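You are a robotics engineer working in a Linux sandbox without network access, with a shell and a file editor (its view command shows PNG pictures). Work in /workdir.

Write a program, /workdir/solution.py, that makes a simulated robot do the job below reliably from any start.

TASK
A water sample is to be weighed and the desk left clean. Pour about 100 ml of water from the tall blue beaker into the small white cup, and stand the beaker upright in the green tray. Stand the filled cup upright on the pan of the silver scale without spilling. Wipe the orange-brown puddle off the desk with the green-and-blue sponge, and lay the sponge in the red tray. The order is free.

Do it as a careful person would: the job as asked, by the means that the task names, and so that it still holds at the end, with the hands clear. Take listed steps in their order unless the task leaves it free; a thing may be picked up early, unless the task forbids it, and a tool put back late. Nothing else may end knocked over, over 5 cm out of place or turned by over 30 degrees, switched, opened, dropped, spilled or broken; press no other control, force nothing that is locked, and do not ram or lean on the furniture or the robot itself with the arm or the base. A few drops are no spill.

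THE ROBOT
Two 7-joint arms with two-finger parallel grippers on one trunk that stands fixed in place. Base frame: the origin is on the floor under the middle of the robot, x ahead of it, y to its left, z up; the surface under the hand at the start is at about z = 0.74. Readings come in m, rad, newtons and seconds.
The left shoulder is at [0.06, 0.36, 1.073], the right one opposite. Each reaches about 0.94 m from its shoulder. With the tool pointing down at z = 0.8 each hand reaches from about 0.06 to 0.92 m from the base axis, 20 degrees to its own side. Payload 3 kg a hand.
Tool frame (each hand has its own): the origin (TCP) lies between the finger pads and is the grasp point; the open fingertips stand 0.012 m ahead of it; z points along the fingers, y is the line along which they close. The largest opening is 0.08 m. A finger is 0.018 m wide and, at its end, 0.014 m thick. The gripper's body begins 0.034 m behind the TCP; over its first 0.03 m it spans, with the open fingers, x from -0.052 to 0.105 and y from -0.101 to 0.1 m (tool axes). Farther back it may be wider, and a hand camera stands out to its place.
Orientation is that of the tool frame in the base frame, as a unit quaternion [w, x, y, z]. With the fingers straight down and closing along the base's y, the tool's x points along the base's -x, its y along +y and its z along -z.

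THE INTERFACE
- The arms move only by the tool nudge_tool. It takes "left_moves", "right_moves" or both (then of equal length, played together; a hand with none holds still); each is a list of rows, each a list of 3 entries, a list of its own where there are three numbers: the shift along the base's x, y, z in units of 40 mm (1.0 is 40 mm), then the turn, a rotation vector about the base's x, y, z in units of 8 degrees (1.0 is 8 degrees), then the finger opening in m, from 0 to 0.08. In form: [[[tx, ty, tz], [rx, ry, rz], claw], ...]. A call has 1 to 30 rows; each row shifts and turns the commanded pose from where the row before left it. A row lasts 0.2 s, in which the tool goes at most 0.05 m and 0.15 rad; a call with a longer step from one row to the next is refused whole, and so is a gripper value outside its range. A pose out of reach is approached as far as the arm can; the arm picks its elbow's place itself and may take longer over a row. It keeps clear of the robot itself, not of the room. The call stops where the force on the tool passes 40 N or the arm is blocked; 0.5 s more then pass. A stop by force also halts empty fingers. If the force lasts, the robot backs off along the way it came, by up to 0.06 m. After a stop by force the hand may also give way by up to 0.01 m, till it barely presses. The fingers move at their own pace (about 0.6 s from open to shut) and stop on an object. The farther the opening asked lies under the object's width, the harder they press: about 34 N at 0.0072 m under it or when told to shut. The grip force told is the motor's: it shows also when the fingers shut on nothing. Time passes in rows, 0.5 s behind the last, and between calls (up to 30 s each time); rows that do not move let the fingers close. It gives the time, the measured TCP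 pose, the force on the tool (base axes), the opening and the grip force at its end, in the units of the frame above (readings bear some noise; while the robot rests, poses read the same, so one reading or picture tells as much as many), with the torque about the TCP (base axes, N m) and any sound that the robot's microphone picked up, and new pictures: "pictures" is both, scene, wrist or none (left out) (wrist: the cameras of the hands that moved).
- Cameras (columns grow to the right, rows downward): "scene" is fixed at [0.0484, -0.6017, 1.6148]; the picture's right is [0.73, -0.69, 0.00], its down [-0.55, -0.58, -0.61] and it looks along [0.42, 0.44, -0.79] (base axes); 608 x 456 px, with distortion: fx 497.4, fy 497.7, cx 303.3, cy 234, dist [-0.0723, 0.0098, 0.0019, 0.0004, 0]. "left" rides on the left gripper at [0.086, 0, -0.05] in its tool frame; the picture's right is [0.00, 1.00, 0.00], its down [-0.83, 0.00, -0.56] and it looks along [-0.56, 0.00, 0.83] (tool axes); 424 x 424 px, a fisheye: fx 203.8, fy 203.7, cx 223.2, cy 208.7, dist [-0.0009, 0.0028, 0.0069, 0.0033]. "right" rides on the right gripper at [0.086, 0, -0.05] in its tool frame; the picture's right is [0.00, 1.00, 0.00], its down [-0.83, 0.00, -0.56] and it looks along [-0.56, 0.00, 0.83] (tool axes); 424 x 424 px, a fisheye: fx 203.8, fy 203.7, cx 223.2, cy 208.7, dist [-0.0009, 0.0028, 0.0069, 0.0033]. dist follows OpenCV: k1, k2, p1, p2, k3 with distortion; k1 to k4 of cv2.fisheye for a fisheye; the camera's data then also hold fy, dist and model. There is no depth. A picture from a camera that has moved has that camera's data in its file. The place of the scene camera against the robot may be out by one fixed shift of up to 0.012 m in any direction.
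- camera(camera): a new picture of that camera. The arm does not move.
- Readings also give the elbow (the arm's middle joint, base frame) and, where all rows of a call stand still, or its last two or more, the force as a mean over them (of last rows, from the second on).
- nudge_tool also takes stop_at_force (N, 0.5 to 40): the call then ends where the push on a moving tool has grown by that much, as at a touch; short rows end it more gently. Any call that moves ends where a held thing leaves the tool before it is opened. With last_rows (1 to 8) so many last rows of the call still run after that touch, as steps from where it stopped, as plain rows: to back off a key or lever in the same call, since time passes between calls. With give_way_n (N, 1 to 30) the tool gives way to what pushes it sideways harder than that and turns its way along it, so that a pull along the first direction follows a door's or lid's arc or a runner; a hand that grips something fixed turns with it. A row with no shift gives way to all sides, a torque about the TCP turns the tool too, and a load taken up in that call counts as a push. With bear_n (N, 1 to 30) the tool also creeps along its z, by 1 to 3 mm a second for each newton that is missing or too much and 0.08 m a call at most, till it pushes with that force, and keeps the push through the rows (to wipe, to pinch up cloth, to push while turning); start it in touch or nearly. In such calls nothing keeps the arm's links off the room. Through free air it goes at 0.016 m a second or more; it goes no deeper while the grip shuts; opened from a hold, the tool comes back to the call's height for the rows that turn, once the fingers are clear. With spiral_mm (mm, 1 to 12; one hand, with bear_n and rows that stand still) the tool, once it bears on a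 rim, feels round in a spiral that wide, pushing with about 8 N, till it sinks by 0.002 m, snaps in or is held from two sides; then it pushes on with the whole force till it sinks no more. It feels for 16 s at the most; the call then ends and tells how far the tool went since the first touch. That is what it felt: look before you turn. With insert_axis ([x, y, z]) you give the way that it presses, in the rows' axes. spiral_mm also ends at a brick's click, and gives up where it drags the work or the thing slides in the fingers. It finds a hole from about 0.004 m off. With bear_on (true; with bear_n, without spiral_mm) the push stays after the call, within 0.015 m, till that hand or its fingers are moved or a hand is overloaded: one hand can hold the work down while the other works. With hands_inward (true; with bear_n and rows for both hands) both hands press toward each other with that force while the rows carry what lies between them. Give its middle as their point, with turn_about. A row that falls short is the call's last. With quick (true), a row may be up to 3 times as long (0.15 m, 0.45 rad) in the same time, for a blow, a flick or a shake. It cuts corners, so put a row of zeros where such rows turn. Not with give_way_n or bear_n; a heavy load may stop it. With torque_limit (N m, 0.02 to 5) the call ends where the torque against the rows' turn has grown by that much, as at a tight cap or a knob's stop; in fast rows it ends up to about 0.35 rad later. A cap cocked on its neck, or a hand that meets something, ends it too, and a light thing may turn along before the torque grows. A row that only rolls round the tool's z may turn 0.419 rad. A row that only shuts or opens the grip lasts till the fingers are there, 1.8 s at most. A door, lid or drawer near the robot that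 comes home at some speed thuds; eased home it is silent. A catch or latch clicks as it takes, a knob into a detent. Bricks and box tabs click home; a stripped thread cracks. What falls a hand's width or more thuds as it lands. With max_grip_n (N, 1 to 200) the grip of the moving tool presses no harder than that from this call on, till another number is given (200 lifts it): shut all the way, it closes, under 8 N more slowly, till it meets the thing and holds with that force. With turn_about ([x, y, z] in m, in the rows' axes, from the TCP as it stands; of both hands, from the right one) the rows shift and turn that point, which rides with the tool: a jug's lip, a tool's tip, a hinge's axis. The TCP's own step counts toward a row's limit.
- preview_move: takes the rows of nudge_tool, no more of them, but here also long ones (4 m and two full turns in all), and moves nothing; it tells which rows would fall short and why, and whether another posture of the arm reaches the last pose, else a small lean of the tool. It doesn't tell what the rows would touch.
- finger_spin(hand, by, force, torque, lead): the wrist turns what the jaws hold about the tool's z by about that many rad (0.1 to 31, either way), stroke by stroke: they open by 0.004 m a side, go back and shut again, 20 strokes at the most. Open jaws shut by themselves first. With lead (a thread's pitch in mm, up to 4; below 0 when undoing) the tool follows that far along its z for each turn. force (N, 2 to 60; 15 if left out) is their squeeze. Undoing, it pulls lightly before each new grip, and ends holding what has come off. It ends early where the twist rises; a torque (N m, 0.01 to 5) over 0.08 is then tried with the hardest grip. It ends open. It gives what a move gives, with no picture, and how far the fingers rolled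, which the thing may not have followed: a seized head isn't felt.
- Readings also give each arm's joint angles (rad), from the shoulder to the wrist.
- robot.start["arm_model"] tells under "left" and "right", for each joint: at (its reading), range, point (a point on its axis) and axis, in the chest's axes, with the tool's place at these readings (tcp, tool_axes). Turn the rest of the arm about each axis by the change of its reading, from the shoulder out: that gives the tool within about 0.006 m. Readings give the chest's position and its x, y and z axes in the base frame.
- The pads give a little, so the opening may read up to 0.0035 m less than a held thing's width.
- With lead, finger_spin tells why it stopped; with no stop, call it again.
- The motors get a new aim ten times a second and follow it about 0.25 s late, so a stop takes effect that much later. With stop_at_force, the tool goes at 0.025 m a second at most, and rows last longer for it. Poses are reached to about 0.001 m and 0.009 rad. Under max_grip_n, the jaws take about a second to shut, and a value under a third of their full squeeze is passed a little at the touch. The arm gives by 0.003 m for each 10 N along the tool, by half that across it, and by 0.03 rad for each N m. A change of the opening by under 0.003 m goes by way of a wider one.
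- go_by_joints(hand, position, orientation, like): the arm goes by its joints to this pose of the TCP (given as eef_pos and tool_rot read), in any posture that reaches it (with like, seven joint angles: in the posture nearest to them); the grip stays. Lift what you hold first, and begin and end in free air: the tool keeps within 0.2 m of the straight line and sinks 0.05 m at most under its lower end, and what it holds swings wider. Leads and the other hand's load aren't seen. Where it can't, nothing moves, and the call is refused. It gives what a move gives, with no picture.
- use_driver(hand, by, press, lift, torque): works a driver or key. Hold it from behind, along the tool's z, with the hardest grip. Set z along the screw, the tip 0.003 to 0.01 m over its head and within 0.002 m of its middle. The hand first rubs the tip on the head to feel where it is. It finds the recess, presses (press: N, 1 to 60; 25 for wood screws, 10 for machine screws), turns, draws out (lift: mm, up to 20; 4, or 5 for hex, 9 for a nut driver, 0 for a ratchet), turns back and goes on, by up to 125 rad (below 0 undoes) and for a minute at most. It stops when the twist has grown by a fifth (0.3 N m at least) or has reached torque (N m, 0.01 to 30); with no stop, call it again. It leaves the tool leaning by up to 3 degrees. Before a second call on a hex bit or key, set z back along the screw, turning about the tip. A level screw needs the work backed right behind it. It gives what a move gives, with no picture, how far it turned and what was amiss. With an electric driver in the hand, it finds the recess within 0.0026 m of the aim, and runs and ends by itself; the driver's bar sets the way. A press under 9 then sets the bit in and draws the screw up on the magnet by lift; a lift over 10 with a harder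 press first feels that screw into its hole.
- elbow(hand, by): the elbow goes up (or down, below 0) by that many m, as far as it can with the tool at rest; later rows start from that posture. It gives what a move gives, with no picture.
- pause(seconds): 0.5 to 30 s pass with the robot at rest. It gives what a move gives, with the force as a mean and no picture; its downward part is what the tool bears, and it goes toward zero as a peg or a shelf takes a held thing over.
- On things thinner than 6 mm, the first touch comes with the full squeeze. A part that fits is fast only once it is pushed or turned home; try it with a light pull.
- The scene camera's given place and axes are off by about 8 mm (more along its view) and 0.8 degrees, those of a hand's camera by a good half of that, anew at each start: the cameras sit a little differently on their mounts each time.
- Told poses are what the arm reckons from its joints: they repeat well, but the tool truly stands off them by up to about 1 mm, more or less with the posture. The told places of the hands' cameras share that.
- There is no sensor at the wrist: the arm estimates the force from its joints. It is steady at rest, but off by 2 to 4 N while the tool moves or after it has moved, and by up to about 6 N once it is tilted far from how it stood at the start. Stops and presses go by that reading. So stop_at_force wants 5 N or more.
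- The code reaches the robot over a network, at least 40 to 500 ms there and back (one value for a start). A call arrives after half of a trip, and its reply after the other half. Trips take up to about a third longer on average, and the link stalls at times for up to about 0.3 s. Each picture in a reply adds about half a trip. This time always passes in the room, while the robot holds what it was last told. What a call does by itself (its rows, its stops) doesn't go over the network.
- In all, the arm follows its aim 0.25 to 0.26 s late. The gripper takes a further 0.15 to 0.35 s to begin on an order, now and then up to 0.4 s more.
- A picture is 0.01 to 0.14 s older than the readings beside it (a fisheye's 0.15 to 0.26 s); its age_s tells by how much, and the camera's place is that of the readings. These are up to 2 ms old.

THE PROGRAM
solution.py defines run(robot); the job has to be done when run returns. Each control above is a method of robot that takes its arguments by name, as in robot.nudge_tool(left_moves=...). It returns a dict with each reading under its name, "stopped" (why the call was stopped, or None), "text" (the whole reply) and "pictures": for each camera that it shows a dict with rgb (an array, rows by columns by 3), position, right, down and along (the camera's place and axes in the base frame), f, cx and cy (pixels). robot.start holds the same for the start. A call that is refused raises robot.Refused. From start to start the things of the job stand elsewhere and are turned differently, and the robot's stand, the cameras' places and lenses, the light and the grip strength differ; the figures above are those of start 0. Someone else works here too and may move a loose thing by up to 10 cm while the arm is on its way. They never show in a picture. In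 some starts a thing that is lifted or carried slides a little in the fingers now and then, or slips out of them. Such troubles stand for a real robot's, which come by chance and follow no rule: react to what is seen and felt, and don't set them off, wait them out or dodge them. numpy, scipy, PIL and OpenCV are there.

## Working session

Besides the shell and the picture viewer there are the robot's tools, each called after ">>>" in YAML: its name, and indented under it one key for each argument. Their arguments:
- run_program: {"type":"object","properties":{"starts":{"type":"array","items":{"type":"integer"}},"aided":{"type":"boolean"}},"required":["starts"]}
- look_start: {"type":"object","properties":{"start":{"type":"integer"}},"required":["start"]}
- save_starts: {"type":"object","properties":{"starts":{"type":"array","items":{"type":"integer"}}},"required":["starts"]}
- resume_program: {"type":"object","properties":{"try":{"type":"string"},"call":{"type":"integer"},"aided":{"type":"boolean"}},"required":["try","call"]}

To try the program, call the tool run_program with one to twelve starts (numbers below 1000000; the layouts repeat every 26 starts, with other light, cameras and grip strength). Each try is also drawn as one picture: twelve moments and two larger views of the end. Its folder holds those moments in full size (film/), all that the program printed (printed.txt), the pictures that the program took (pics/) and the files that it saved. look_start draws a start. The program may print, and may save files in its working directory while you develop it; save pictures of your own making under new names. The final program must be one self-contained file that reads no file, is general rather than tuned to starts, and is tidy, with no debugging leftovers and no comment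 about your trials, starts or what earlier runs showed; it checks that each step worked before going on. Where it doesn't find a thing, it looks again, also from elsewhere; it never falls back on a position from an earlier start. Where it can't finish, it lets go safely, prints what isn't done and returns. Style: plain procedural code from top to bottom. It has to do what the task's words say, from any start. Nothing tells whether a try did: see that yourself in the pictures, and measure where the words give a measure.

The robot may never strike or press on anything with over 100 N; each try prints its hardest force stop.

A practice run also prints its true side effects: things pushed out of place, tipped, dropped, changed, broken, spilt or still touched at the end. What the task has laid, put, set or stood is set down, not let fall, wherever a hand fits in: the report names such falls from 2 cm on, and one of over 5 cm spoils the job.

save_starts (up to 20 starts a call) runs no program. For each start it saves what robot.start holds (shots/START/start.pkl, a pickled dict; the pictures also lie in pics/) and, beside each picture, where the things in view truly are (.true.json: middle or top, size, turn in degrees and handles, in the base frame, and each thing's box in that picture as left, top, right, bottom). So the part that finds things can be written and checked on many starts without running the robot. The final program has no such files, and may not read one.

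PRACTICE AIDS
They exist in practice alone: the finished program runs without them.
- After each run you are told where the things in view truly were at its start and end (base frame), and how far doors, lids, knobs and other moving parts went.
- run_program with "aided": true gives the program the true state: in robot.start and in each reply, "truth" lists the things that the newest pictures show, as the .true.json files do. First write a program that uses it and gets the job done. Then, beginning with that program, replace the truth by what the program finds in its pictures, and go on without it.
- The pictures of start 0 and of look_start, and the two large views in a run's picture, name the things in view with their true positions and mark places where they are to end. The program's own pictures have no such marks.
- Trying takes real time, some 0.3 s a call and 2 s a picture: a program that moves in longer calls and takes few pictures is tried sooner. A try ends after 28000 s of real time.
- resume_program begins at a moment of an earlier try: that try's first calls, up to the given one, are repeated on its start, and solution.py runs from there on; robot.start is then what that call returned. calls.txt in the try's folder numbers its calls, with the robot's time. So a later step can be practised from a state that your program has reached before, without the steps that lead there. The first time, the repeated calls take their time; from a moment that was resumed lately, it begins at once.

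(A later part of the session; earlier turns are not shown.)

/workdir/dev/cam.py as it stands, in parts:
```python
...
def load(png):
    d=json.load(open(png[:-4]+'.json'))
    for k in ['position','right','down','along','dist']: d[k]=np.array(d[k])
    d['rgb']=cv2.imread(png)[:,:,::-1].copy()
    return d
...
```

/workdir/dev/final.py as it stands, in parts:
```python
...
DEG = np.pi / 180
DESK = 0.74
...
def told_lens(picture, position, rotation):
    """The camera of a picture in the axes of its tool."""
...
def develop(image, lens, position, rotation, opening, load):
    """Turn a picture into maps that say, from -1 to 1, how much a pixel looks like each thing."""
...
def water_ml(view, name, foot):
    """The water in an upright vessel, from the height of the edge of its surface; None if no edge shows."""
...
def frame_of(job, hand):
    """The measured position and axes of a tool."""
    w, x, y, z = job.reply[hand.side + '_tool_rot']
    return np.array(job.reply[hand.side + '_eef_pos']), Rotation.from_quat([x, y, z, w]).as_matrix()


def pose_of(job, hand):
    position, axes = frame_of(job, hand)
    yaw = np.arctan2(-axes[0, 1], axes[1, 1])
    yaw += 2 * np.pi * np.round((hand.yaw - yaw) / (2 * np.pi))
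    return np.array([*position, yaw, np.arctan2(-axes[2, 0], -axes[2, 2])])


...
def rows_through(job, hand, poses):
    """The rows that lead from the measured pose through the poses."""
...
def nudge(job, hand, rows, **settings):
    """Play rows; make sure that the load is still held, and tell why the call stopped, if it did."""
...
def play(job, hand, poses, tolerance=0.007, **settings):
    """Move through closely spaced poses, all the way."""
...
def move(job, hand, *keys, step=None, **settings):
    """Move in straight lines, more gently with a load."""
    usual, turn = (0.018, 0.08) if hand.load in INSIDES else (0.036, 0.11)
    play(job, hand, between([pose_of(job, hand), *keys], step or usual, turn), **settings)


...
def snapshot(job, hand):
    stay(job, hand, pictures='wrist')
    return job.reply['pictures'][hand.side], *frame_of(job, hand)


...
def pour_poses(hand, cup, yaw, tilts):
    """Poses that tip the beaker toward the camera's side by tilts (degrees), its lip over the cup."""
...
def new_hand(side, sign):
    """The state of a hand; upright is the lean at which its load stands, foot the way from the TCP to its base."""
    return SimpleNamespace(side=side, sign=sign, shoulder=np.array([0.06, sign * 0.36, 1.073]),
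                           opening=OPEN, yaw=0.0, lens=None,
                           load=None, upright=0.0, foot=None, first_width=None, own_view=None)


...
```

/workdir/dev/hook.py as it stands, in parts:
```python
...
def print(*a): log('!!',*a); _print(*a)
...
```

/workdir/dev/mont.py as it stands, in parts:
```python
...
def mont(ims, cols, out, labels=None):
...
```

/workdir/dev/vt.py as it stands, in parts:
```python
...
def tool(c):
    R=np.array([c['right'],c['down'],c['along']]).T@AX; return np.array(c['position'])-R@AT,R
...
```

>>> run_program:
  starts: [312,313,314,315,316,317,318,319,320,321,322,323]

```text
start 312: the program ran to its end; ended at 281 s after 150 calls; force stops 0; side effects: none; picture: runs/045_start312/film.png
truly, at the start (base frame, m): blue beaker middle [0.531, -0.28, 0.8], turned 72.0 degrees; small white cup middle [0.503, -0.09, 0.779], turned 159.0 degrees; green pass tray middle [0.402, -0.456, 0.752], turned -179.0 degrees; kitchen scale pan top [0.568, 0.219, 0.758], turned -90.0 degrees; sponge middle [0.351, 0.105, 0.756]; red rework tray middle [0.65, -0.011, 0.752], turned 90.0 degrees; small monitor middle [0.659, -0.355, 0.932], turned 90.0 degrees; kitchen scale tare button middle [0.464, 0.164, 0.759], slid to -0.0 (shut 0.0, open 0.002); kitchen scale middle [0.55, 0.219, 0.749], turned -90.0 degrees; wire spool middle [0.798, -0.005, 0.755], turned 90.0 degrees
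truly, at the end (base frame, m): blue beaker middle [0.402, -0.457, 0.804], turned 6.0 degrees; small white cup middle [0.568, 0.219, 0.797], turned 159.0 degrees; green pass tray middle [0.402, -0.456, 0.752], turned -179.0 degrees; kitchen scale pan top [0.568, 0.219, 0.758], turned -90.0 degrees; sponge middle [0.651, 0.003, 0.76]; red rework tray middle [0.65, -0.011, 0.752], turned 90.0 degrees; small monitor middle [0.659, -0.355, 0.932], turned 90.0 degrees
truly, parts that move: kitchen scale tare button slides from 0 (shut) to 2 (open) mm: -0 at the start, -0 to -0 on the way, -0 at the end
Done.

start 313: the program ran to its end; ended at 1465 s after 1139 calls; force stops 0; side effects: blue beaker tipped; spilled 140 ml or g; something was spilt; picture: runs/045_start313/film.png
truly, at the start (base frame, m): blue beaker middle [0.628, -0.303, 0.8], turned -153.0 degrees; small white cup middle [0.601, 0.031, 0.779], turned 36.0 degrees; green pass tray middle [0.401, -0.47, 0.752], turned -93.0 degrees; kitchen scale pan top [0.67, 0.22, 0.758], turned -90.0 degrees; sponge middle [0.426, 0.243, 0.756]; red rework tray middle [0.752, -0.01, 0.752], turned 90.0 degrees; small monitor middle [0.761, -0.354, 0.932], turned 90.0 degrees; kitchen scale middle [0.652, 0.22, 0.749], turned -90.0 degrees; kitchen scale tare button middle [0.566, 0.165, 0.759], slid to -0.0 (shut 0.0, open 0.002)
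truly, at the end (base frame, m): blue beaker middle [0.503, 0.051, 0.77], turned 13.0 degrees; small white cup middle [0.671, 0.224, 0.797], turned 46.0 degrees; green pass tray middle [0.401, -0.47, 0.752], turned -93.0 degrees; kitchen scale pan top [0.67, 0.222, 0.758], turned -91.0 degrees; sponge middle [0.751, 0.021, 0.76]; red rework tray middle [0.751, -0.009, 0.752], turned 90.0 degrees
truly, parts that move: kitchen scale tare button slides from 0 (shut) to 2 (open) mm: -0 at the start, -0 to -0 on the way, -0 at the end
Trying to pour the sample: the beaker slipped out of the right hand
Trying to pour the sample: the beaker is not to be seen
Trying to pour the sample: the beaker is not to be seen
Trying to pour the sample: the beaker is not to be seen
Trying to pour the sample: the beaker is not to be seen
Trying to pour the sample: the beaker is not to be seen
Trying to stand the beaker in the green tray: the beaker is not to be seen
Trying to stand the beaker in the green tray: the beaker is not to be seen
Trying to stand the beaker in the green tray: the beaker is not to be seen
Trying to stand the beaker in the green tray: the beaker is not to be seen
Trying to stand the beaker in the green tray: the beaker is not to be seen
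Trying to stand the beaker in the green tray: the beaker is not to be seen
Not done: pour the sample; stand the beaker in the green tray

start 314: the program ran to its end; ended at 243 s after 153 calls; force stops 0; side effects: none; picture: runs/045_start314/film.png
truly, at the start (base frame, m): blue beaker middle [0.471, -0.195, 0.8], turned -82.0 degrees; small white cup middle [0.613, 0.076, 0.779], turned 0.0 degrees; green pass tray middle [0.461, -0.447, 0.752], turned -52.0 degrees; kitchen scale pan top [0.702, 0.27, 0.758], turned -90.0 degrees; sponge middle [0.332, 0.373, 0.756]; red rework tray middle [0.784, 0.04, 0.752], turned 90.0 degrees; small monitor middle [0.794, -0.304, 0.932], turned 90.0 degrees; kitchen scale tare button middle [0.598, 0.215, 0.759], slid to -0.0 (shut 0.0, open 0.002); kitchen scale middle [0.684, 0.27, 0.749], turned -90.0 degrees
truly, at the end (base frame, m): blue beaker middle [0.461, -0.447, 0.804], turned -11.0 degrees; small white cup middle [0.702, 0.269, 0.797], turned 5.0 degrees; green pass tray middle [0.461, -0.447, 0.752], turned -52.0 degrees; kitchen scale pan top [0.702, 0.27, 0.758], turned -90.0 degrees; sponge middle [0.782, 0.072, 0.76]; red rework tray middle [0.784, 0.04, 0.752], turned 90.0 degrees
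truly, parts that move: kitchen scale tare button slides from 0 (shut) to 2 (open) mm: -0 at the start, -0 to -0 on the way, -0 at the end
Done.

start 315: the program ran to its end; ended at 254 s after 148 calls; force stops 0; side effects: none; picture: runs/045_start315/film.png
truly, at the start (base frame, m): blue beaker middle [0.503, -0.004, 0.8], turned 160.0 degrees; small white cup middle [0.469, 0.141, 0.779], turned -158.0 degrees; green pass tray middle [0.397, -0.304, 0.752], turned 50.0 degrees; kitchen scale pan top [0.568, 0.308, 0.758], turned -90.0 degrees; sponge middle [0.367, 0.268, 0.756]; red rework tray middle [0.65, 0.078, 0.752], turned 90.0 degrees; small monitor middle [0.659, -0.266, 0.932], turned 90.0 degrees; kitchen scale middle [0.55, 0.308, 0.749], turned -90.0 degrees; guide rail middle [0.778, -0.061, 0.751], turned 98.0 degrees; kitchen scale tare button middle [0.464, 0.253, 0.759], slid to -0.0 (shut 0.0, open 0.002)
truly, at the end (base frame, m): blue beaker middle [0.397, -0.303, 0.804], turned 163.0 degrees; small white cup middle [0.564, 0.308, 0.797], turned -149.0 degrees; green pass tray middle [0.397, -0.304, 0.752], turned 50.0 degrees; kitchen scale pan top [0.568, 0.308, 0.758], turned -90.0 degrees; sponge middle [0.651, 0.113, 0.76]; red rework tray middle [0.65, 0.078, 0.752], turned 90.0 degrees; small monitor middle [0.659, -0.266, 0.932], turned 90.0 degrees; kitchen scale tare button middle [0.464, 0.253, 0.759], slid to -0.0 (shut 0.0, open 0.002); kitchen scale middle [0.55, 0.308, 0.749], turned -90.0 degrees
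truly, parts that move: kitchen scale tare button slides from 0 (shut) to 2 (open) mm: -0 at the start, -0 to -0 on the way, -0 at the end
Done.

start 316: the program ran to its end; ended at 265 s after 154 calls; force stops 0; side effects: none; picture: runs/045_start316/film.png
truly, at the start (base frame, m): blue beaker middle [0.401, -0.18, 0.8], turned -75.0 degrees; small white cup middle [0.543, -0.088, 0.779], turned -107.0 degrees; green pass tray middle [0.539, -0.41, 0.752], turned 145.0 degrees; kitchen scale pan top [0.663, 0.17, 0.758], turned -90.0 degrees; sponge middle [0.421, 0.078, 0.756]; red rework tray middle [0.745, -0.06, 0.752], turned 90.0 degrees; kitchen scale tare button middle [0.559, 0.115, 0.759], slid to -0.0 (shut 0.0, open 0.002); kitchen scale middle [0.645, 0.17, 0.749], turned -90.0 degrees; small monitor middle [0.755, -0.404, 0.932], turned 90.0 degrees
truly, at the end (base frame, m): blue beaker middle [0.539, -0.409, 0.804], turned 53.0 degrees; small white cup middle [0.662, 0.171, 0.797], turned -111.0 degrees; green pass tray middle [0.539, -0.41, 0.752], turned 145.0 degrees; kitchen scale pan top [0.663, 0.17, 0.758], turned -90.0 degrees; sponge middle [0.746, -0.03, 0.76]; red rework tray middle [0.745, -0.06, 0.752], turned 90.0 degrees; small monitor middle [0.755, -0.404, 0.932], turned 90.0 degrees
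truly, parts that move: kitchen scale tare button slides from 0 (shut) to 2 (open) mm: -0 at the start, -0 to -0 on the way, -0 at the end
Done.

start 317: the program ran to its end; ended at 231 s after 147 calls; force stops 0; side effects: none; picture: runs/045_start317/film.png
truly, at the start (base frame, m): blue beaker middle [0.575, -0.23, 0.8], turned 37.0 degrees; small white cup middle [0.398, -0.139, 0.779], turned 81.0 degrees; green pass tray middle [0.402, -0.331, 0.752], turned -168.0 degrees; kitchen scale pan top [0.619, 0.22, 0.758], turned -90.0 degrees; sponge middle [0.52, 0.001, 0.756]; red rework tray middle [0.701, -0.01, 0.752], turned 90.0 degrees; small monitor middle [0.711, -0.354, 0.932], turned 90.0 degrees; kitchen scale tare button middle [0.515, 0.165, 0.759], slid to -0.0 (shut 0.0, open 0.002); kitchen scale middle [0.601, 0.22, 0.749], turned -90.0 degrees
truly, at the end (base frame, m): blue beaker middle [0.404, -0.329, 0.804], turned -17.0 degrees; small white cup middle [0.619, 0.221, 0.797], turned 77.0 degrees; green pass tray middle [0.402, -0.331, 0.752], turned -168.0 degrees; kitchen scale pan top [0.619, 0.22, 0.758], turned -90.0 degrees; sponge middle [0.702, 0.022, 0.76]; red rework tray middle [0.701, -0.01, 0.752], turned 90.0 degrees; small monitor middle [0.711, -0.354, 0.932], turned 90.0 degrees
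truly, parts that move: kitchen scale tare button slides from 0 (shut) to 2 (open) mm: -0 at the start, -0 to -0 on the way, -0 at the end
Done.

start 318: the program ran to its end; ended at 236 s after 147 calls; force stops 0; side effects: none; picture: runs/045_start318/film.png
truly, at the start (base frame, m): blue beaker middle [0.552, -0.158, 0.8], turned -148.0 degrees; small white cup middle [0.394, -0.198, 0.779], turned -38.0 degrees; green pass tray middle [0.418, -0.402, 0.752], turned 139.0 degrees; kitchen scale pan top [0.607, 0.22, 0.758], turned -90.0 degrees; sponge middle [0.403, 0.271, 0.756]; red rework tray middle [0.689, -0.01, 0.752], turned 90.0 degrees; small monitor middle [0.698, -0.354, 0.932], turned 90.0 degrees; kitchen scale tare button middle [0.503, 0.165, 0.759], slid to -0.0 (shut 0.0, open 0.002); kitchen scale middle [0.589, 0.22, 0.749], turned -90.0 degrees; guide rail middle [0.816, -0.149, 0.751], turned 98.0 degrees
truly, at the end (base frame, m): blue beaker middle [0.417, -0.401, 0.804], turned -177.0 degrees; small white cup middle [0.605, 0.22, 0.797], turned -39.0 degrees; green pass tray middle [0.418, -0.402, 0.752], turned 139.0 degrees; kitchen scale pan top [0.607, 0.22, 0.758], turned -90.0 degrees; sponge middle [0.69, 0.002, 0.76]; red rework tray middle [0.689, -0.01, 0.752], turned 90.0 degrees; small monitor middle [0.698, -0.354, 0.932], turned 90.0 degrees
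truly, parts that move: kitchen scale tare button slides from 0 (shut) to 2 (open) mm: -0 at the start, -0 to -0 on the way, -0 at the end
Done.

start 319: the program ran to its end; ended at 293 s after 149 calls; force stops 0; side effects: none; picture: runs/045_start319/film.png
truly, at the start (base frame, m): blue beaker middle [0.533, -0.207, 0.8], turned 178.0 degrees; small white cup middle [0.526, -0.06, 0.779], turned 52.0 degrees; green pass tray middle [0.376, -0.559, 0.752], turned -149.0 degrees; kitchen scale pan top [0.632, 0.17, 0.758], turned -90.0 degrees; sponge middle [0.376, 0.084, 0.756]; red rework tray middle [0.714, -0.06, 0.752], turned 90.0 degrees; small monitor middle [0.723, -0.404, 0.932], turned 90.0 degrees; kitchen scale tare button middle [0.528, 0.115, 0.759], slid to -0.0 (shut 0.0, open 0.002); kitchen scale middle [0.614, 0.17, 0.749], turned -90.0 degrees
truly, at the end (base frame, m): blue beaker middle [0.378, -0.557, 0.804], turned 172.0 degrees; small white cup middle [0.629, 0.171, 0.797], turned 46.0 degrees; green pass tray middle [0.376, -0.559, 0.752], turned -149.0 degrees; kitchen scale pan top [0.632, 0.17, 0.758], turned -90.0 degrees; sponge middle [0.713, -0.028, 0.76]; red rework tray middle [0.714, -0.06, 0.752], turned 90.0 degrees; small monitor middle [0.723, -0.404, 0.932], turned 90.0 degrees
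truly, parts that move: kitchen scale tare button slides from 0 (shut) to 2 (open) mm: -0 at the start, -0 to -0 on the way, -0 at the end
Done.

start 320: the program ran to its end; ended at 219 s after 148 calls; force stops 0; side effects: none; picture: runs/045_start320/film.png
truly, at the start (base frame, m): blue beaker middle [0.521, -0.137, 0.8], turned 154.0 degrees; small white cup middle [0.556, 0.076, 0.779], turned -180.0 degrees; green pass tray middle [0.358, -0.249, 0.752], turned -110.0 degrees; kitchen scale pan top [0.612, 0.22, 0.758], turned -90.0 degrees; sponge middle [0.306, 0.167, 0.756]; red rework tray middle [0.694, -0.01, 0.752], turned 90.0 degrees; small monitor middle [0.703, -0.354, 0.932], turned 90.0 degrees; kitchen scale middle [0.594, 0.22, 0.749], turned -90.0 degrees; kitchen scale tare button middle [0.508, 0.165, 0.759], slid to -0.0 (shut 0.0, open 0.002); guide rail middle [0.821, -0.149, 0.751], turned 98.0 degrees
truly, at the end (base frame, m): blue beaker middle [0.361, -0.249, 0.804], turned 163.0 degrees; small white cup middle [0.612, 0.219, 0.797], turned -180.0 degrees; green pass tray middle [0.358, -0.249, 0.752], turned -110.0 degrees; kitchen scale pan top [0.612, 0.22, 0.758], turned -90.0 degrees; sponge middle [0.695, 0.024, 0.76]; red rework tray middle [0.694, -0.01, 0.752], turned 90.0 degrees; small monitor middle [0.703, -0.354, 0.932], turned 90.0 degrees
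truly, parts that move: kitchen scale tare button slides from 0 (shut) to 2 (open) mm: -0 at the start, -0 to -0 on the way, -0 at the end
Done.

start 321: the program ran to its end; ended at 245 s after 147 calls; force stops 0; side effects: none; picture: runs/045_start321/film.png
truly, at the start (base frame, m): blue beaker middle [0.491, -0.245, 0.8], turned -8.0 degrees; small white cup middle [0.49, -0.121, 0.779], turned -81.0 degrees; green pass tray middle [0.403, -0.407, 0.752], turned -159.0 degrees; kitchen scale pan top [0.568, 0.208, 0.758], turned -90.0 degrees; sponge middle [0.367, 0.127, 0.756]; red rework tray middle [0.776, 0.162, 0.752], turned 92.0 degrees; small monitor middle [0.659, -0.366, 0.932], turned 90.0 degrees; kitchen scale tare button middle [0.464, 0.153, 0.759], slid to -0.0 (shut 0.0, open 0.002); kitchen scale middle [0.55, 0.208, 0.749], turned -90.0 degrees
truly, at the end (base frame, m): blue beaker middle [0.403, -0.406, 0.804], turned -15.0 degrees; small white cup middle [0.568, 0.208, 0.797], turned -80.0 degrees; green pass tray middle [0.403, -0.407, 0.752], turned -159.0 degrees; kitchen scale pan top [0.568, 0.208, 0.758], turned -90.0 degrees; sponge middle [0.776, 0.192, 0.76]; red rework tray middle [0.776, 0.162, 0.752], turned 92.0 degrees; small monitor middle [0.659, -0.366, 0.932], turned 90.0 degrees
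truly, parts that move: kitchen scale tare button slides from 0 (shut) to 2 (open) mm: -0 at the start, -0 to -0 on the way, -0 at the end
Done.

start 322: the program ran to its end; ended at 281 s after 147 calls; force stops 0; side effects: none; picture: runs/045_start322/film.png
truly, at the start (base frame, m): blue beaker middle [0.558, -0.372, 0.8], turned -62.0 degrees; small white cup middle [0.594, -0.203, 0.779], turned 116.0 degrees; green pass tray middle [0.364, -0.431, 0.752], turned 74.0 degrees; kitchen scale pan top [0.652, 0.22, 0.758], turned -90.0 degrees; sponge middle [0.485, -0.053, 0.756]; red rework tray middle [0.703, 0.03, 0.752], turned -177.0 degrees; kitchen scale tare button middle [0.548, 0.165, 0.759], slid to -0.0 (shut 0.0, open 0.002); kitchen scale middle [0.634, 0.22, 0.749], turned -90.0 degrees; small monitor middle [0.744, -0.354, 0.932], turned 90.0 degrees; wire spool middle [0.883, -0.004, 0.755], turned 90.0 degrees
truly, at the end (base frame, m): blue beaker middle [0.365, -0.431, 0.804], turned -120.0 degrees; small white cup middle [0.651, 0.221, 0.797], turned 118.0 degrees; green pass tray middle [0.364, -0.431, 0.752], turned 74.0 degrees; kitchen scale pan top [0.652, 0.22, 0.758], turned -90.0 degrees; sponge middle [0.704, 0.029, 0.76]; red rework tray middle [0.703, 0.03, 0.752], turned -177.0 degrees; small monitor middle [0.744, -0.354, 0.932], turned 90.0 degrees
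truly, parts that move: kitchen scale tare button slides from 0 (shut) to 2 (open) mm: -0 at the start, -0 to -0 on the way, -0 at the end
Done.

start 323: the program ran to its end; ended at 437 s after 237 calls; force stops 0; side effects: none; picture: runs/045_start323/film.png
truly, at the start (base frame, m): blue beaker middle [0.474, -0.005, 0.8], turned -71.0 degrees; small white cup middle [0.476, -0.108, 0.779], turned -26.0 degrees; green pass tray middle [0.32, -0.498, 0.752], turned -22.0 degrees; kitchen scale pan top [0.568, 0.208, 0.758], turned -90.0 degrees; sponge middle [0.355, 0.154, 0.756]; red rework tray middle [0.643, 0.026, 0.752], turned -3.0 degrees; small monitor middle [0.659, -0.366, 0.932], turned 90.0 degrees; guide rail middle [0.778, -0.161, 0.751], turned 98.0 degrees; kitchen scale middle [0.55, 0.208, 0.749], turned -90.0 degrees; kitchen scale tare button middle [0.464, 0.153, 0.759], slid to -0.0 (shut 0.0, open 0.002)
truly, at the end (base frame, m): blue beaker middle [0.319, -0.499, 0.804], turned 39.0 degrees; small white cup middle [0.566, 0.207, 0.797], turned -27.0 degrees; green pass tray middle [0.32, -0.498, 0.752], turned -22.0 degrees; kitchen scale pan top [0.568, 0.208, 0.758], turned -90.0 degrees; sponge middle [0.613, 0.029, 0.76]; red rework tray middle [0.643, 0.026, 0.752], turned -3.0 degrees; small monitor middle [0.659, -0.366, 0.932], turned 90.0 degrees
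truly, parts that move: kitchen scale tare button slides from 0 (shut) to 2 (open) mm: -0 at the start, -0 to -0 on the way, -0 at the end
Trying to pour the sample: the beaker slid in the right hand
Trying to stand the cup on the scale: the cup slid in the left hand
Done.
```

```bash
cd /workdir; sed -n '24,48p' runs/045_start313/calls.txt | cut -c1-260; ls runs/045_start313/pics | grep png | sed -n '8,18p' | tr '\n' ' '
```

```text
24 28.0 s preview_move
25 30.4 s nudge_tool
26 31.2 s nudge_tool
27 31.3 s preview_move
28 34.5 s nudge_tool
29 37.4 s preview_move
30 42.4 s nudge_tool
31 43.2 s nudge_tool
32 44.1 s nudge_tool
33 44.9 s nudge_tool
34 45.9 s nudge_tool
35 47.9 s nudge_tool
36 49.6 s nudge_tool
37 50.8 s nudge_tool
38 51.6 s nudge_tool
39 52.0 s preview_move
40 58.2 s nudge_tool
41 59.2 s nudge_tool
42 60.0 s nudge_tool
43 61.5 s nudge_tool
44 62.3 s nudge_tool
45 65.2 s nudge_tool
46 66.0 s nudge_tool
47 71.3 s nudge_tool
48 73.3 s nudge_tool
027_right.png 031_right.png 038_right.png 040_right.png 046_right.png 051_right.png 053_right.png 056_right.png 070_left.png 074_left.png 077_left.png 
```

View /workdir/runs/045_start313/film.png

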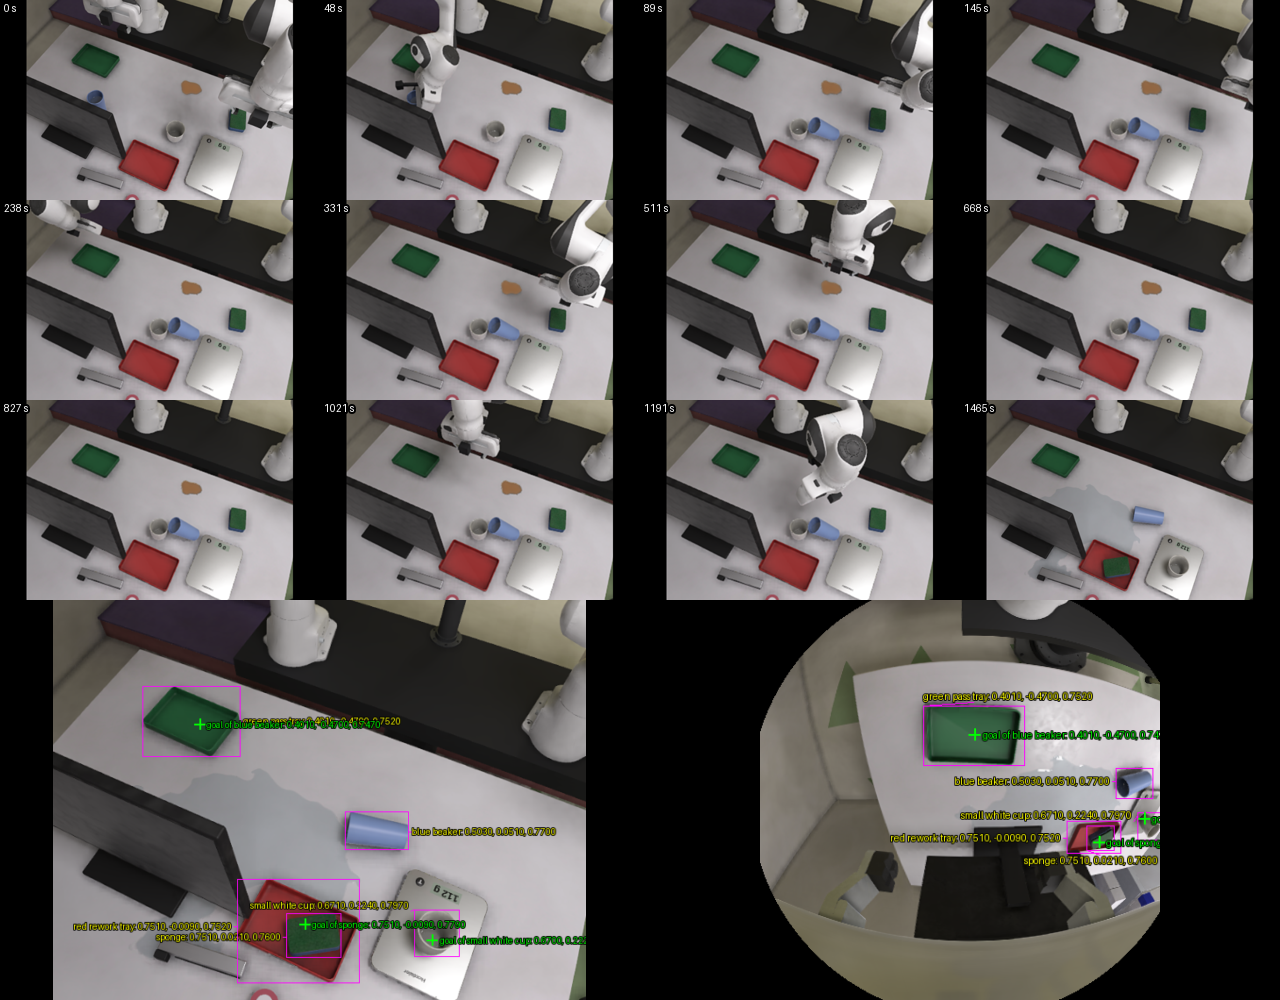

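```bash
cd /workdir; export PYTHONPATH=dev:$PYTHONPATH; sed -n '48,72p' runs/045_start313/calls.txt | cut -c1-200 | tr '\n' ';'; ls runs/045_start313/pics | grep png | sed -n '8,30p' | tr '\n' ' '; cat > /tmp/p.py <<'E'
from vt import *
import json
run=sys.argv[1]; ims=[];lab=[]
for n in sys.argv[2:]:
    f=glob.glob(f'runs/{run}/pics/{int(n):03d}_*.png')[0]; c=json.load(open(f[:-3]+'json')); p,R=tool(c)
    print(n,np.round(p,3),'yaw',round(np.arctan2(-R[0,1],R[1,1])/DEG),'lean',round(np.arctan2(-R[2,0],-R[2,2])/DEG))
    ims.append(cv2.imread(f)); lab.append(n)
mont(ims,3,'dev/v.png',lab)
E
python /tmp/p.py 045_start313 38 40 46 51 53 56
```

```text
48 73.3 s nudge_tool;49 73.4 s preview_move;50 74.4 s nudge_tool;51 76.0 s nudge_tool;52 77.2 s nudge_tool;53 77.2 s preview_move;54 83.4 s nudge_tool;55 83.5 s preview_move;56 85.6 s nudge_tool;57 86.4 s nudge_tool;58 86.7 s preview_move;59 88.5 s nudge_tool;60 89.3 s nudge_tool;61 89.5 s preview_move;62 91.7 s nudge_tool;63 92.5 s nudge_tool;64 92.6 s preview_move;65 96.8 s nudge_tool;66 97.0 s preview_move;67 99.3 s nudge_tool;68 100.1 s nudge_tool;69 100.2 s preview_move;70 102.2 s nudge_tool;71 103.0 s nudge_tool;72 103.2 s preview_move;027_right.png 031_right.png 038_right.png 040_right.png 046_right.png 051_right.png 053_right.png 056_right.png 070_left.png 074_left.png 077_left.png 083_right.png 087_right.png 090_right.png 096_left.png 1008_left.png 100_left.png 1011_left.png 1014_left.png 1019_right.png 1022_right.png 1025_right.png 1030_left.png 38 [ 0.629 -0.3    0.9  ] yaw 126 lean -35
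40 [ 0.628 -0.301  0.888] yaw 126 lean -35
46 [ 0.628 -0.301  0.853] yaw 126 lean -35
51 [0.536 0.088 0.888] yaw 111 lean -35
53 [0.564 0.13  0.889] yaw 111 lean -35
56 [0.583 0.081 0.871] yaw 111 lean 1
```

View /workdir/dev/v.png

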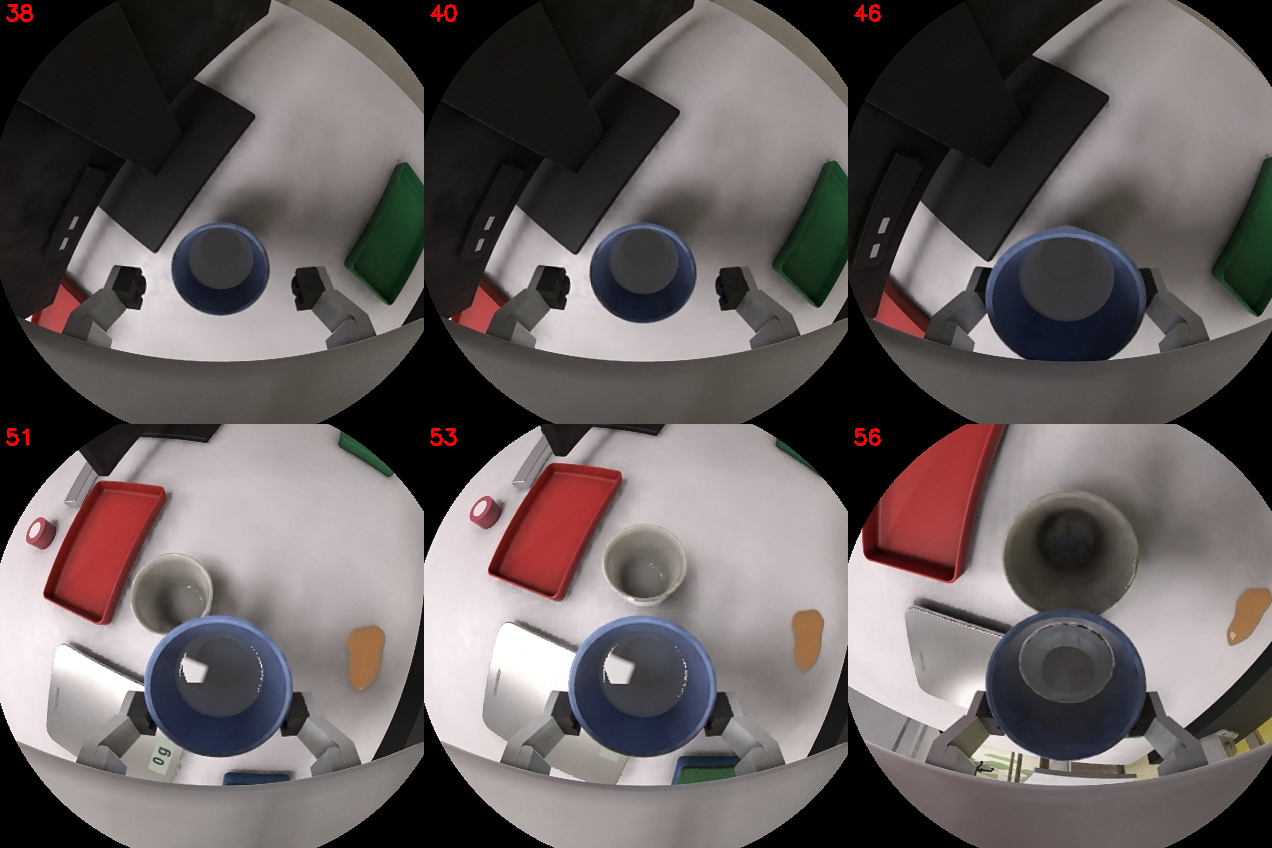

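```bash
cd /workdir; cat > solution.py <<'E'
def run(robot):
    r=robot.start
    print({k:r[k] for k in r if k.startswith('right') and 'joint' not in k or k in('stopped','t','heard')})
    r=robot.nudge_tool(right_moves=[[[0,0,0],[0,0,0],0.0]],pictures='both')
    print(r['right_gripper_width'],[t for t in r['truth'] if 'beaker' in t['name'] or 'cup' in t['name']])
E
```

```text
(no output)
```

>>> resume_program:
  try: "045_start313"
  call: 47
  aided: true

```text
start 313: the program ran to its end; ended at 72 s after 1 calls; force stops 0; side effects: blue beaker tipped; sponge was laid on the spill, not wiped over it; picture: runs/046_start313/film.png
truly, at the start (base frame, m): blue beaker middle [0.628, -0.303, 0.8], turned -153.0 degrees; small white cup middle [0.601, 0.031, 0.779], turned 36.0 degrees; green pass tray middle [0.401, -0.47, 0.752], turned -93.0 degrees; kitchen scale pan top [0.67, 0.22, 0.758], turned -90.0 degrees; sponge middle [0.426, 0.243, 0.756]; red rework tray middle [0.752, -0.01, 0.752], turned 90.0 degrees; small monitor middle [0.761, -0.354, 0.932], turned 90.0 degrees; kitchen scale middle [0.652, 0.22, 0.749], turned -90.0 degrees; kitchen scale tare button middle [0.566, 0.165, 0.759], slid to -0.0 (shut 0.0, open 0.002)
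truly, at the end (base frame, m): blue beaker middle [0.583, 0.063, 0.8], turned -164.0 degrees; small white cup middle [0.619, -0.03, 0.779], turned 40.0 degrees; green pass tray middle [0.401, -0.47, 0.752], turned -93.0 degrees; kitchen scale pan top [0.67, 0.22, 0.758], turned -90.0 degrees; sponge middle [0.426, 0.243, 0.756]; red rework tray middle [0.752, -0.01, 0.752], turned 90.0 degrees; kitchen scale tare button middle [0.566, 0.165, 0.759], slid to -0.0 (shut 0.0, open 0.002); kitchen scale middle [0.652, 0.22, 0.749], turned -90.0 degrees; wire spool middle [0.9, -0.004, 0.755], turned 90.0 degrees; guide rail middle [0.88, -0.149, 0.751], turned 98.0 degrees
truly, parts that move: kitchen scale tare button slides from 0 (shut) to 2 (open) mm: -0 at the start, -0 to -0 on the way, -0 at the end
{'stopped': 'stopped in row 23 (right hand): the held thing left the tool; the commanded pose is now the measured one', 't': 71.3, 'right_eef_pos': [0.5844, 0.0709, 0.8673], 'right_tool_rot': [-0.035, 0.82, -0.569, -0.055], 'right_force': [-0.4, 0.3, -1.1], 'right_wrist_torque': [0.06, 0.06, 0.0], 'right_gripper_width': 0.0, 'right_gripper_force': 17.3, 'right_elbow': [0.2909, -0.247, 1.275]}
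0.0 [{'name': 'blue beaker', 'centre': [0.583, 0.063, 0.8], 'size': [0.066, 0.064, 0.12], 'yaw': -164.0, 'tilt': 46, 'foot_top_z': [0.731, 0.869]}, {'name': 'small white cup', 'centre': [0.619, -0.03, 0.779], 'size': [0.072, 0.07, 0.078], 'yaw': 40.0, 'tilt': 0, 'foot_top_z': [0.74, 0.818]}]
```

>>> resume_program:
  try: "045_start313"
  call: 48
  aided: true

```text
start 313: the program ran to its end; ended at 74 s after 1 calls; force stops 0; side effects: blue beaker tipped; sponge was laid on the spill, not wiped over it; picture: runs/047_start313/film.png
truly, at the start (base frame, m): blue beaker middle [0.628, -0.303, 0.8], turned -153.0 degrees; small white cup middle [0.601, 0.031, 0.779], turned 36.0 degrees; green pass tray middle [0.401, -0.47, 0.752], turned -93.0 degrees; kitchen scale pan top [0.67, 0.22, 0.758], turned -90.0 degrees; sponge middle [0.426, 0.243, 0.756]; red rework tray middle [0.752, -0.01, 0.752], turned 90.0 degrees; small monitor middle [0.761, -0.354, 0.932], turned 90.0 degrees; kitchen scale middle [0.652, 0.22, 0.749], turned -90.0 degrees; kitchen scale tare button middle [0.566, 0.165, 0.759], slid to -0.0 (shut 0.0, open 0.002)
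truly, at the end (base frame, m): blue beaker middle [0.583, 0.063, 0.8], turned -164.0 degrees; small white cup middle [0.619, -0.03, 0.779], turned 40.0 degrees; green pass tray middle [0.401, -0.47, 0.752], turned -93.0 degrees; kitchen scale pan top [0.67, 0.22, 0.758], turned -90.0 degrees; sponge middle [0.426, 0.243, 0.756]; red rework tray middle [0.752, -0.01, 0.752], turned 90.0 degrees; kitchen scale tare button middle [0.566, 0.165, 0.759], slid to -0.0 (shut 0.0, open 0.002); kitchen scale middle [0.652, 0.22, 0.749], turned -90.0 degrees; wire spool middle [0.9, -0.004, 0.755], turned 90.0 degrees; guide rail middle [0.88, -0.149, 0.751], turned 98.0 degrees
truly, parts that move: kitchen scale tare button slides from 0 (shut) to 2 (open) mm: -0 at the start, -0 to -0 on the way, -0 at the end
{'stopped': None, 't': 73.3, 'right_eef_pos': [0.5838, 0.0707, 0.8664], 'right_tool_rot': [-0.033, 0.82, -0.569, -0.054], 'right_force': [0.3, 0.4, -1.0], 'right_mean force': [0.29, 0.57, -0.97], 'right_wrist_torque': [-0.1, 0.09, 0.09], 'right_gripper_width': 0.0, 'right_gripper_force': 17.0, 'right_elbow': [0.2909, -0.2471, 1.2739]}
0.0 [{'name': 'blue beaker', 'centre': [0.583, 0.063, 0.8], 'size': [0.066, 0.064, 0.12], 'yaw': -164.0, 'tilt': 46, 'foot_top_z': [0.731, 0.869]}, {'name': 'small white cup', 'centre': [0.619, -0.03, 0.779], 'size': [0.072, 0.07, 0.078], 'yaw': 40.0, 'tilt': 0, 'foot_top_z': [0.74, 0.818]}]
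```

```bash
cd /workdir; cat dev/final.py > solution.py; cat >> solution.py <<'E'

def run(robot):
    r=robot.start
    print({k:r[k] for k in r if k.startswith('right') and 'joint' not in k or k in('stopped','t','heard')})
    job=SimpleNamespace(robot=robot,reply=r); hand=new_hand('right',-1); hand.opening=0.0; hand.yaw=111*DEG
    T={t['name']:t for t in r['truth']}; cup=[*T['small white cup']['centre'][:2],DESK]
    hand.upright=-35*DEG; hand.foot=np.array([-0.002,0,-0.1035]); yaw=pose_of(job,hand)[3]
    tilts=[*np.arange(82.3,37,-3)[::-1]]
    for k in range(0,16,4):
        nudge(job,hand,rows_through(job,hand,pour_poses(hand,cup,yaw,tilts[k:k+4])),pictures='both'); r=job.reply
        T={t['name']:t for t in r['truth']}; p,a=frame_of(job,hand); b=T['blue beaker']
        print(r['t'],tilts[k+3],r['stopped'],r['right_gripper_width'],r['right_gripper_force'],b['tilt'],np.round((b['centre']-p)@a*1000,1),T['small white cup']['centre'])
E
```

```text
(no output)
```

>>> resume_program:
  try: "045_start313"
  call: 46
  aided: true

```text
start 313: the program ran to its end; ended at 72 s after 4 calls; force stops 0; side effects: blue beaker tipped; blue beaker is still touched; sponge was laid on the spill, not wiped over it; picture: runs/048_start313/film.png
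truly, at the start (base frame, m): blue beaker middle [0.628, -0.303, 0.8], turned -153.0 degrees; small white cup middle [0.601, 0.031, 0.779], turned 36.0 degrees; green pass tray middle [0.401, -0.47, 0.752], turned -93.0 degrees; kitchen scale pan top [0.67, 0.22, 0.758], turned -90.0 degrees; sponge middle [0.426, 0.243, 0.756]; red rework tray middle [0.752, -0.01, 0.752], turned 90.0 degrees; small monitor middle [0.761, -0.354, 0.932], turned 90.0 degrees; kitchen scale middle [0.652, 0.22, 0.749], turned -90.0 degrees; kitchen scale tare button middle [0.566, 0.165, 0.759], slid to -0.0 (shut 0.0, open 0.002)
truly, at the end (base frame, m): blue beaker middle [0.578, 0.087, 0.817], turned -166.0 degrees; small white cup middle [0.609, 0.001, 0.779], turned 42.0 degrees; green pass tray middle [0.401, -0.47, 0.752], turned -93.0 degrees; kitchen scale pan top [0.67, 0.22, 0.758], turned -90.0 degrees; sponge middle [0.426, 0.243, 0.756]; red rework tray middle [0.752, -0.01, 0.752], turned 90.0 degrees; kitchen scale tare button middle [0.566, 0.165, 0.759], slid to -0.0 (shut 0.0, open 0.002); kitchen scale middle [0.652, 0.22, 0.749], turned -90.0 degrees; wire spool middle [0.9, -0.004, 0.755], turned 90.0 degrees; guide rail middle [0.88, -0.149, 0.751], turned 98.0 degrees
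truly, parts that move: kitchen scale tare button slides from 0 (shut) to 2 (open) mm: -0 at the start, -0 to -0 on the way, -0 at the end
{'stopped': None, 't': 66.0, 'right_eef_pos': [0.5829, 0.0802, 0.8713], 'right_tool_rot': [-0.004, 0.824, -0.567, -0.007], 'right_force': [0.4, 0.7, -0.1], 'right_mean force': [0.48, 0.56, -0.21], 'right_wrist_torque': [0.1, 0.08, 0.0], 'right_gripper_width': 0.0625, 'right_gripper_force': 19.3, 'right_elbow': [0.2849, -0.2311, 1.2709]}
67.5 46.3 None 0.0625 19.8 42 [-8.6 -0.2 51. ] [0.605, 0.014, 0.779]
69.0 58.3 None 0.0623 19.0 32 [ 8.9 -0.5 54.2] [0.608, 0.001, 0.779]
70.5 70.3 None 0.0623 19.2 44 [10.2  0.2 53.8] [0.608, 0.001, 0.779]
71.9 82.3 None 0.0623 19.1 55 [11.  -0.2 54.4] [0.609, 0.001, 0.779]
```

```bash
cd /workdir; cat > dev/pourexp.py <<'E'

LIP_PATH = np.array([(0, 0.07, 0.088), (20, 0.028, 0.076), (30, 0.018, 0.070), (40, 0.012, 0.06), (50, 0.012, 0.048),
                     (60, 0.012, 0.0414), (70, 0.012, 0.036), (82, 0.012, 0.031), (92, 0.012, 0.031)])
def run(robot):
    r=robot.start
    job=SimpleNamespace(robot=robot,reply=r); hand=new_hand('right',-1); hand.opening=0.0; hand.yaw=60*DEG
    T={t['name']:t for t in r['truth']}; cup=[*T['small white cup']['centre'][:2],DESK]
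    hand.upright=-35*DEG; hand.foot=np.array([-0.002,0,-0.1035]); yaw=pose_of(job,hand)[3]
    def show():
        pic,p,a=snapshot(job,hand); r=job.reply
        T={t['name']:t for t in r['truth']}; b=T['blue beaker']
        v=develop(pic['rgb'],told_lens(pic,p,a),p,a,0.06,[])
        print(r['t'],r['stopped'],r['right_gripper_width'],r['right_gripper_force'],'tilt',b['tilt'],np.round((b['centre']-p)@a*1000,1),T['small white cup']['centre'],water_ml(v,'cup',np.array([*T['small white cup']['centre'][:2],DESK])))
    move(job, hand, *pour_poses(hand, cup, yaw, [0, 20, 30, 36])); show()
    tilt=82.3
    tilts = [*np.arange(tilt, 37, -3)[::-1], *np.arange(tilt - 7.5, 30, -7.5), 30]
    play(job, hand, pour_poses(hand, cup, yaw, tilts)); show()
    move(job, hand, *pour_poses(hand, cup, yaw, [20, 0])); show()
E
cat dev/final.py dev/pourexp.py > solution.py
```

```text
(no output)
```

>>> resume_program:
  try: "045_start313"
  call: 44
  aided: true

```text
start 313: the program crashed; ended at 70 s after 3 calls; force stops 0; side effects: sponge was laid on the spill, not wiped over it; picture: runs/049_start313/film.png
truly, at the start (base frame, m): blue beaker middle [0.628, -0.303, 0.8], turned -153.0 degrees; small white cup middle [0.601, 0.031, 0.779], turned 36.0 degrees; green pass tray middle [0.401, -0.47, 0.752], turned -93.0 degrees; kitchen scale pan top [0.67, 0.22, 0.758], turned -90.0 degrees; sponge middle [0.426, 0.243, 0.756]; red rework tray middle [0.752, -0.01, 0.752], turned 90.0 degrees; small monitor middle [0.761, -0.354, 0.932], turned 90.0 degrees; kitchen scale middle [0.652, 0.22, 0.749], turned -90.0 degrees; kitchen scale tare button middle [0.566, 0.165, 0.759], slid to -0.0 (shut 0.0, open 0.002)
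truly, at the end (base frame, m): blue beaker middle [0.578, 0.089, 0.8], turned -177.0 degrees; small white cup middle [0.612, -0.007, 0.779], turned 39.0 degrees; green pass tray middle [0.401, -0.47, 0.752], turned -93.0 degrees; kitchen scale pan top [0.67, 0.22, 0.758], turned -90.0 degrees; sponge middle [0.426, 0.243, 0.756]; red rework tray middle [0.752, -0.01, 0.752], turned 90.0 degrees; kitchen scale tare button middle [0.566, 0.165, 0.759], slid to -0.0 (shut 0.0, open 0.002); kitchen scale middle [0.652, 0.22, 0.749], turned -90.0 degrees; wire spool middle [0.9, -0.004, 0.755], turned 90.0 degrees; guide rail middle [0.88, -0.149, 0.751], turned 98.0 degrees
truly, parts that move: kitchen scale tare button slides from 0 (shut) to 2 (open) mm: -0 at the start, -0 to -0 on the way, -0 at the end
65.5 None 0.0623 19.6 tilt 30 [-7.2 -0.4 51.5] [0.601, 0.031, 0.779] 8.398541585927862
Traceback (most recent call last):
  File "solution.py", line 1259, in run
    play(job, hand, pour_poses(hand, cup, yaw, tilts)); show()
    ~~~~^^^^^^^^^^^^^^^^^^^^^^^^^^^^^^^^^^^^^^^^^^^^^^
  File "solution.py", line 643, in play
    raise Trouble(f'the {hand.side} hand did not arrive: {stopped or "it fell short"}')
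<run_path>.Trouble: the right hand did not arrive: stopped in row 22 (right hand): the held thing left the tool; the commanded pose is now the measured one
```

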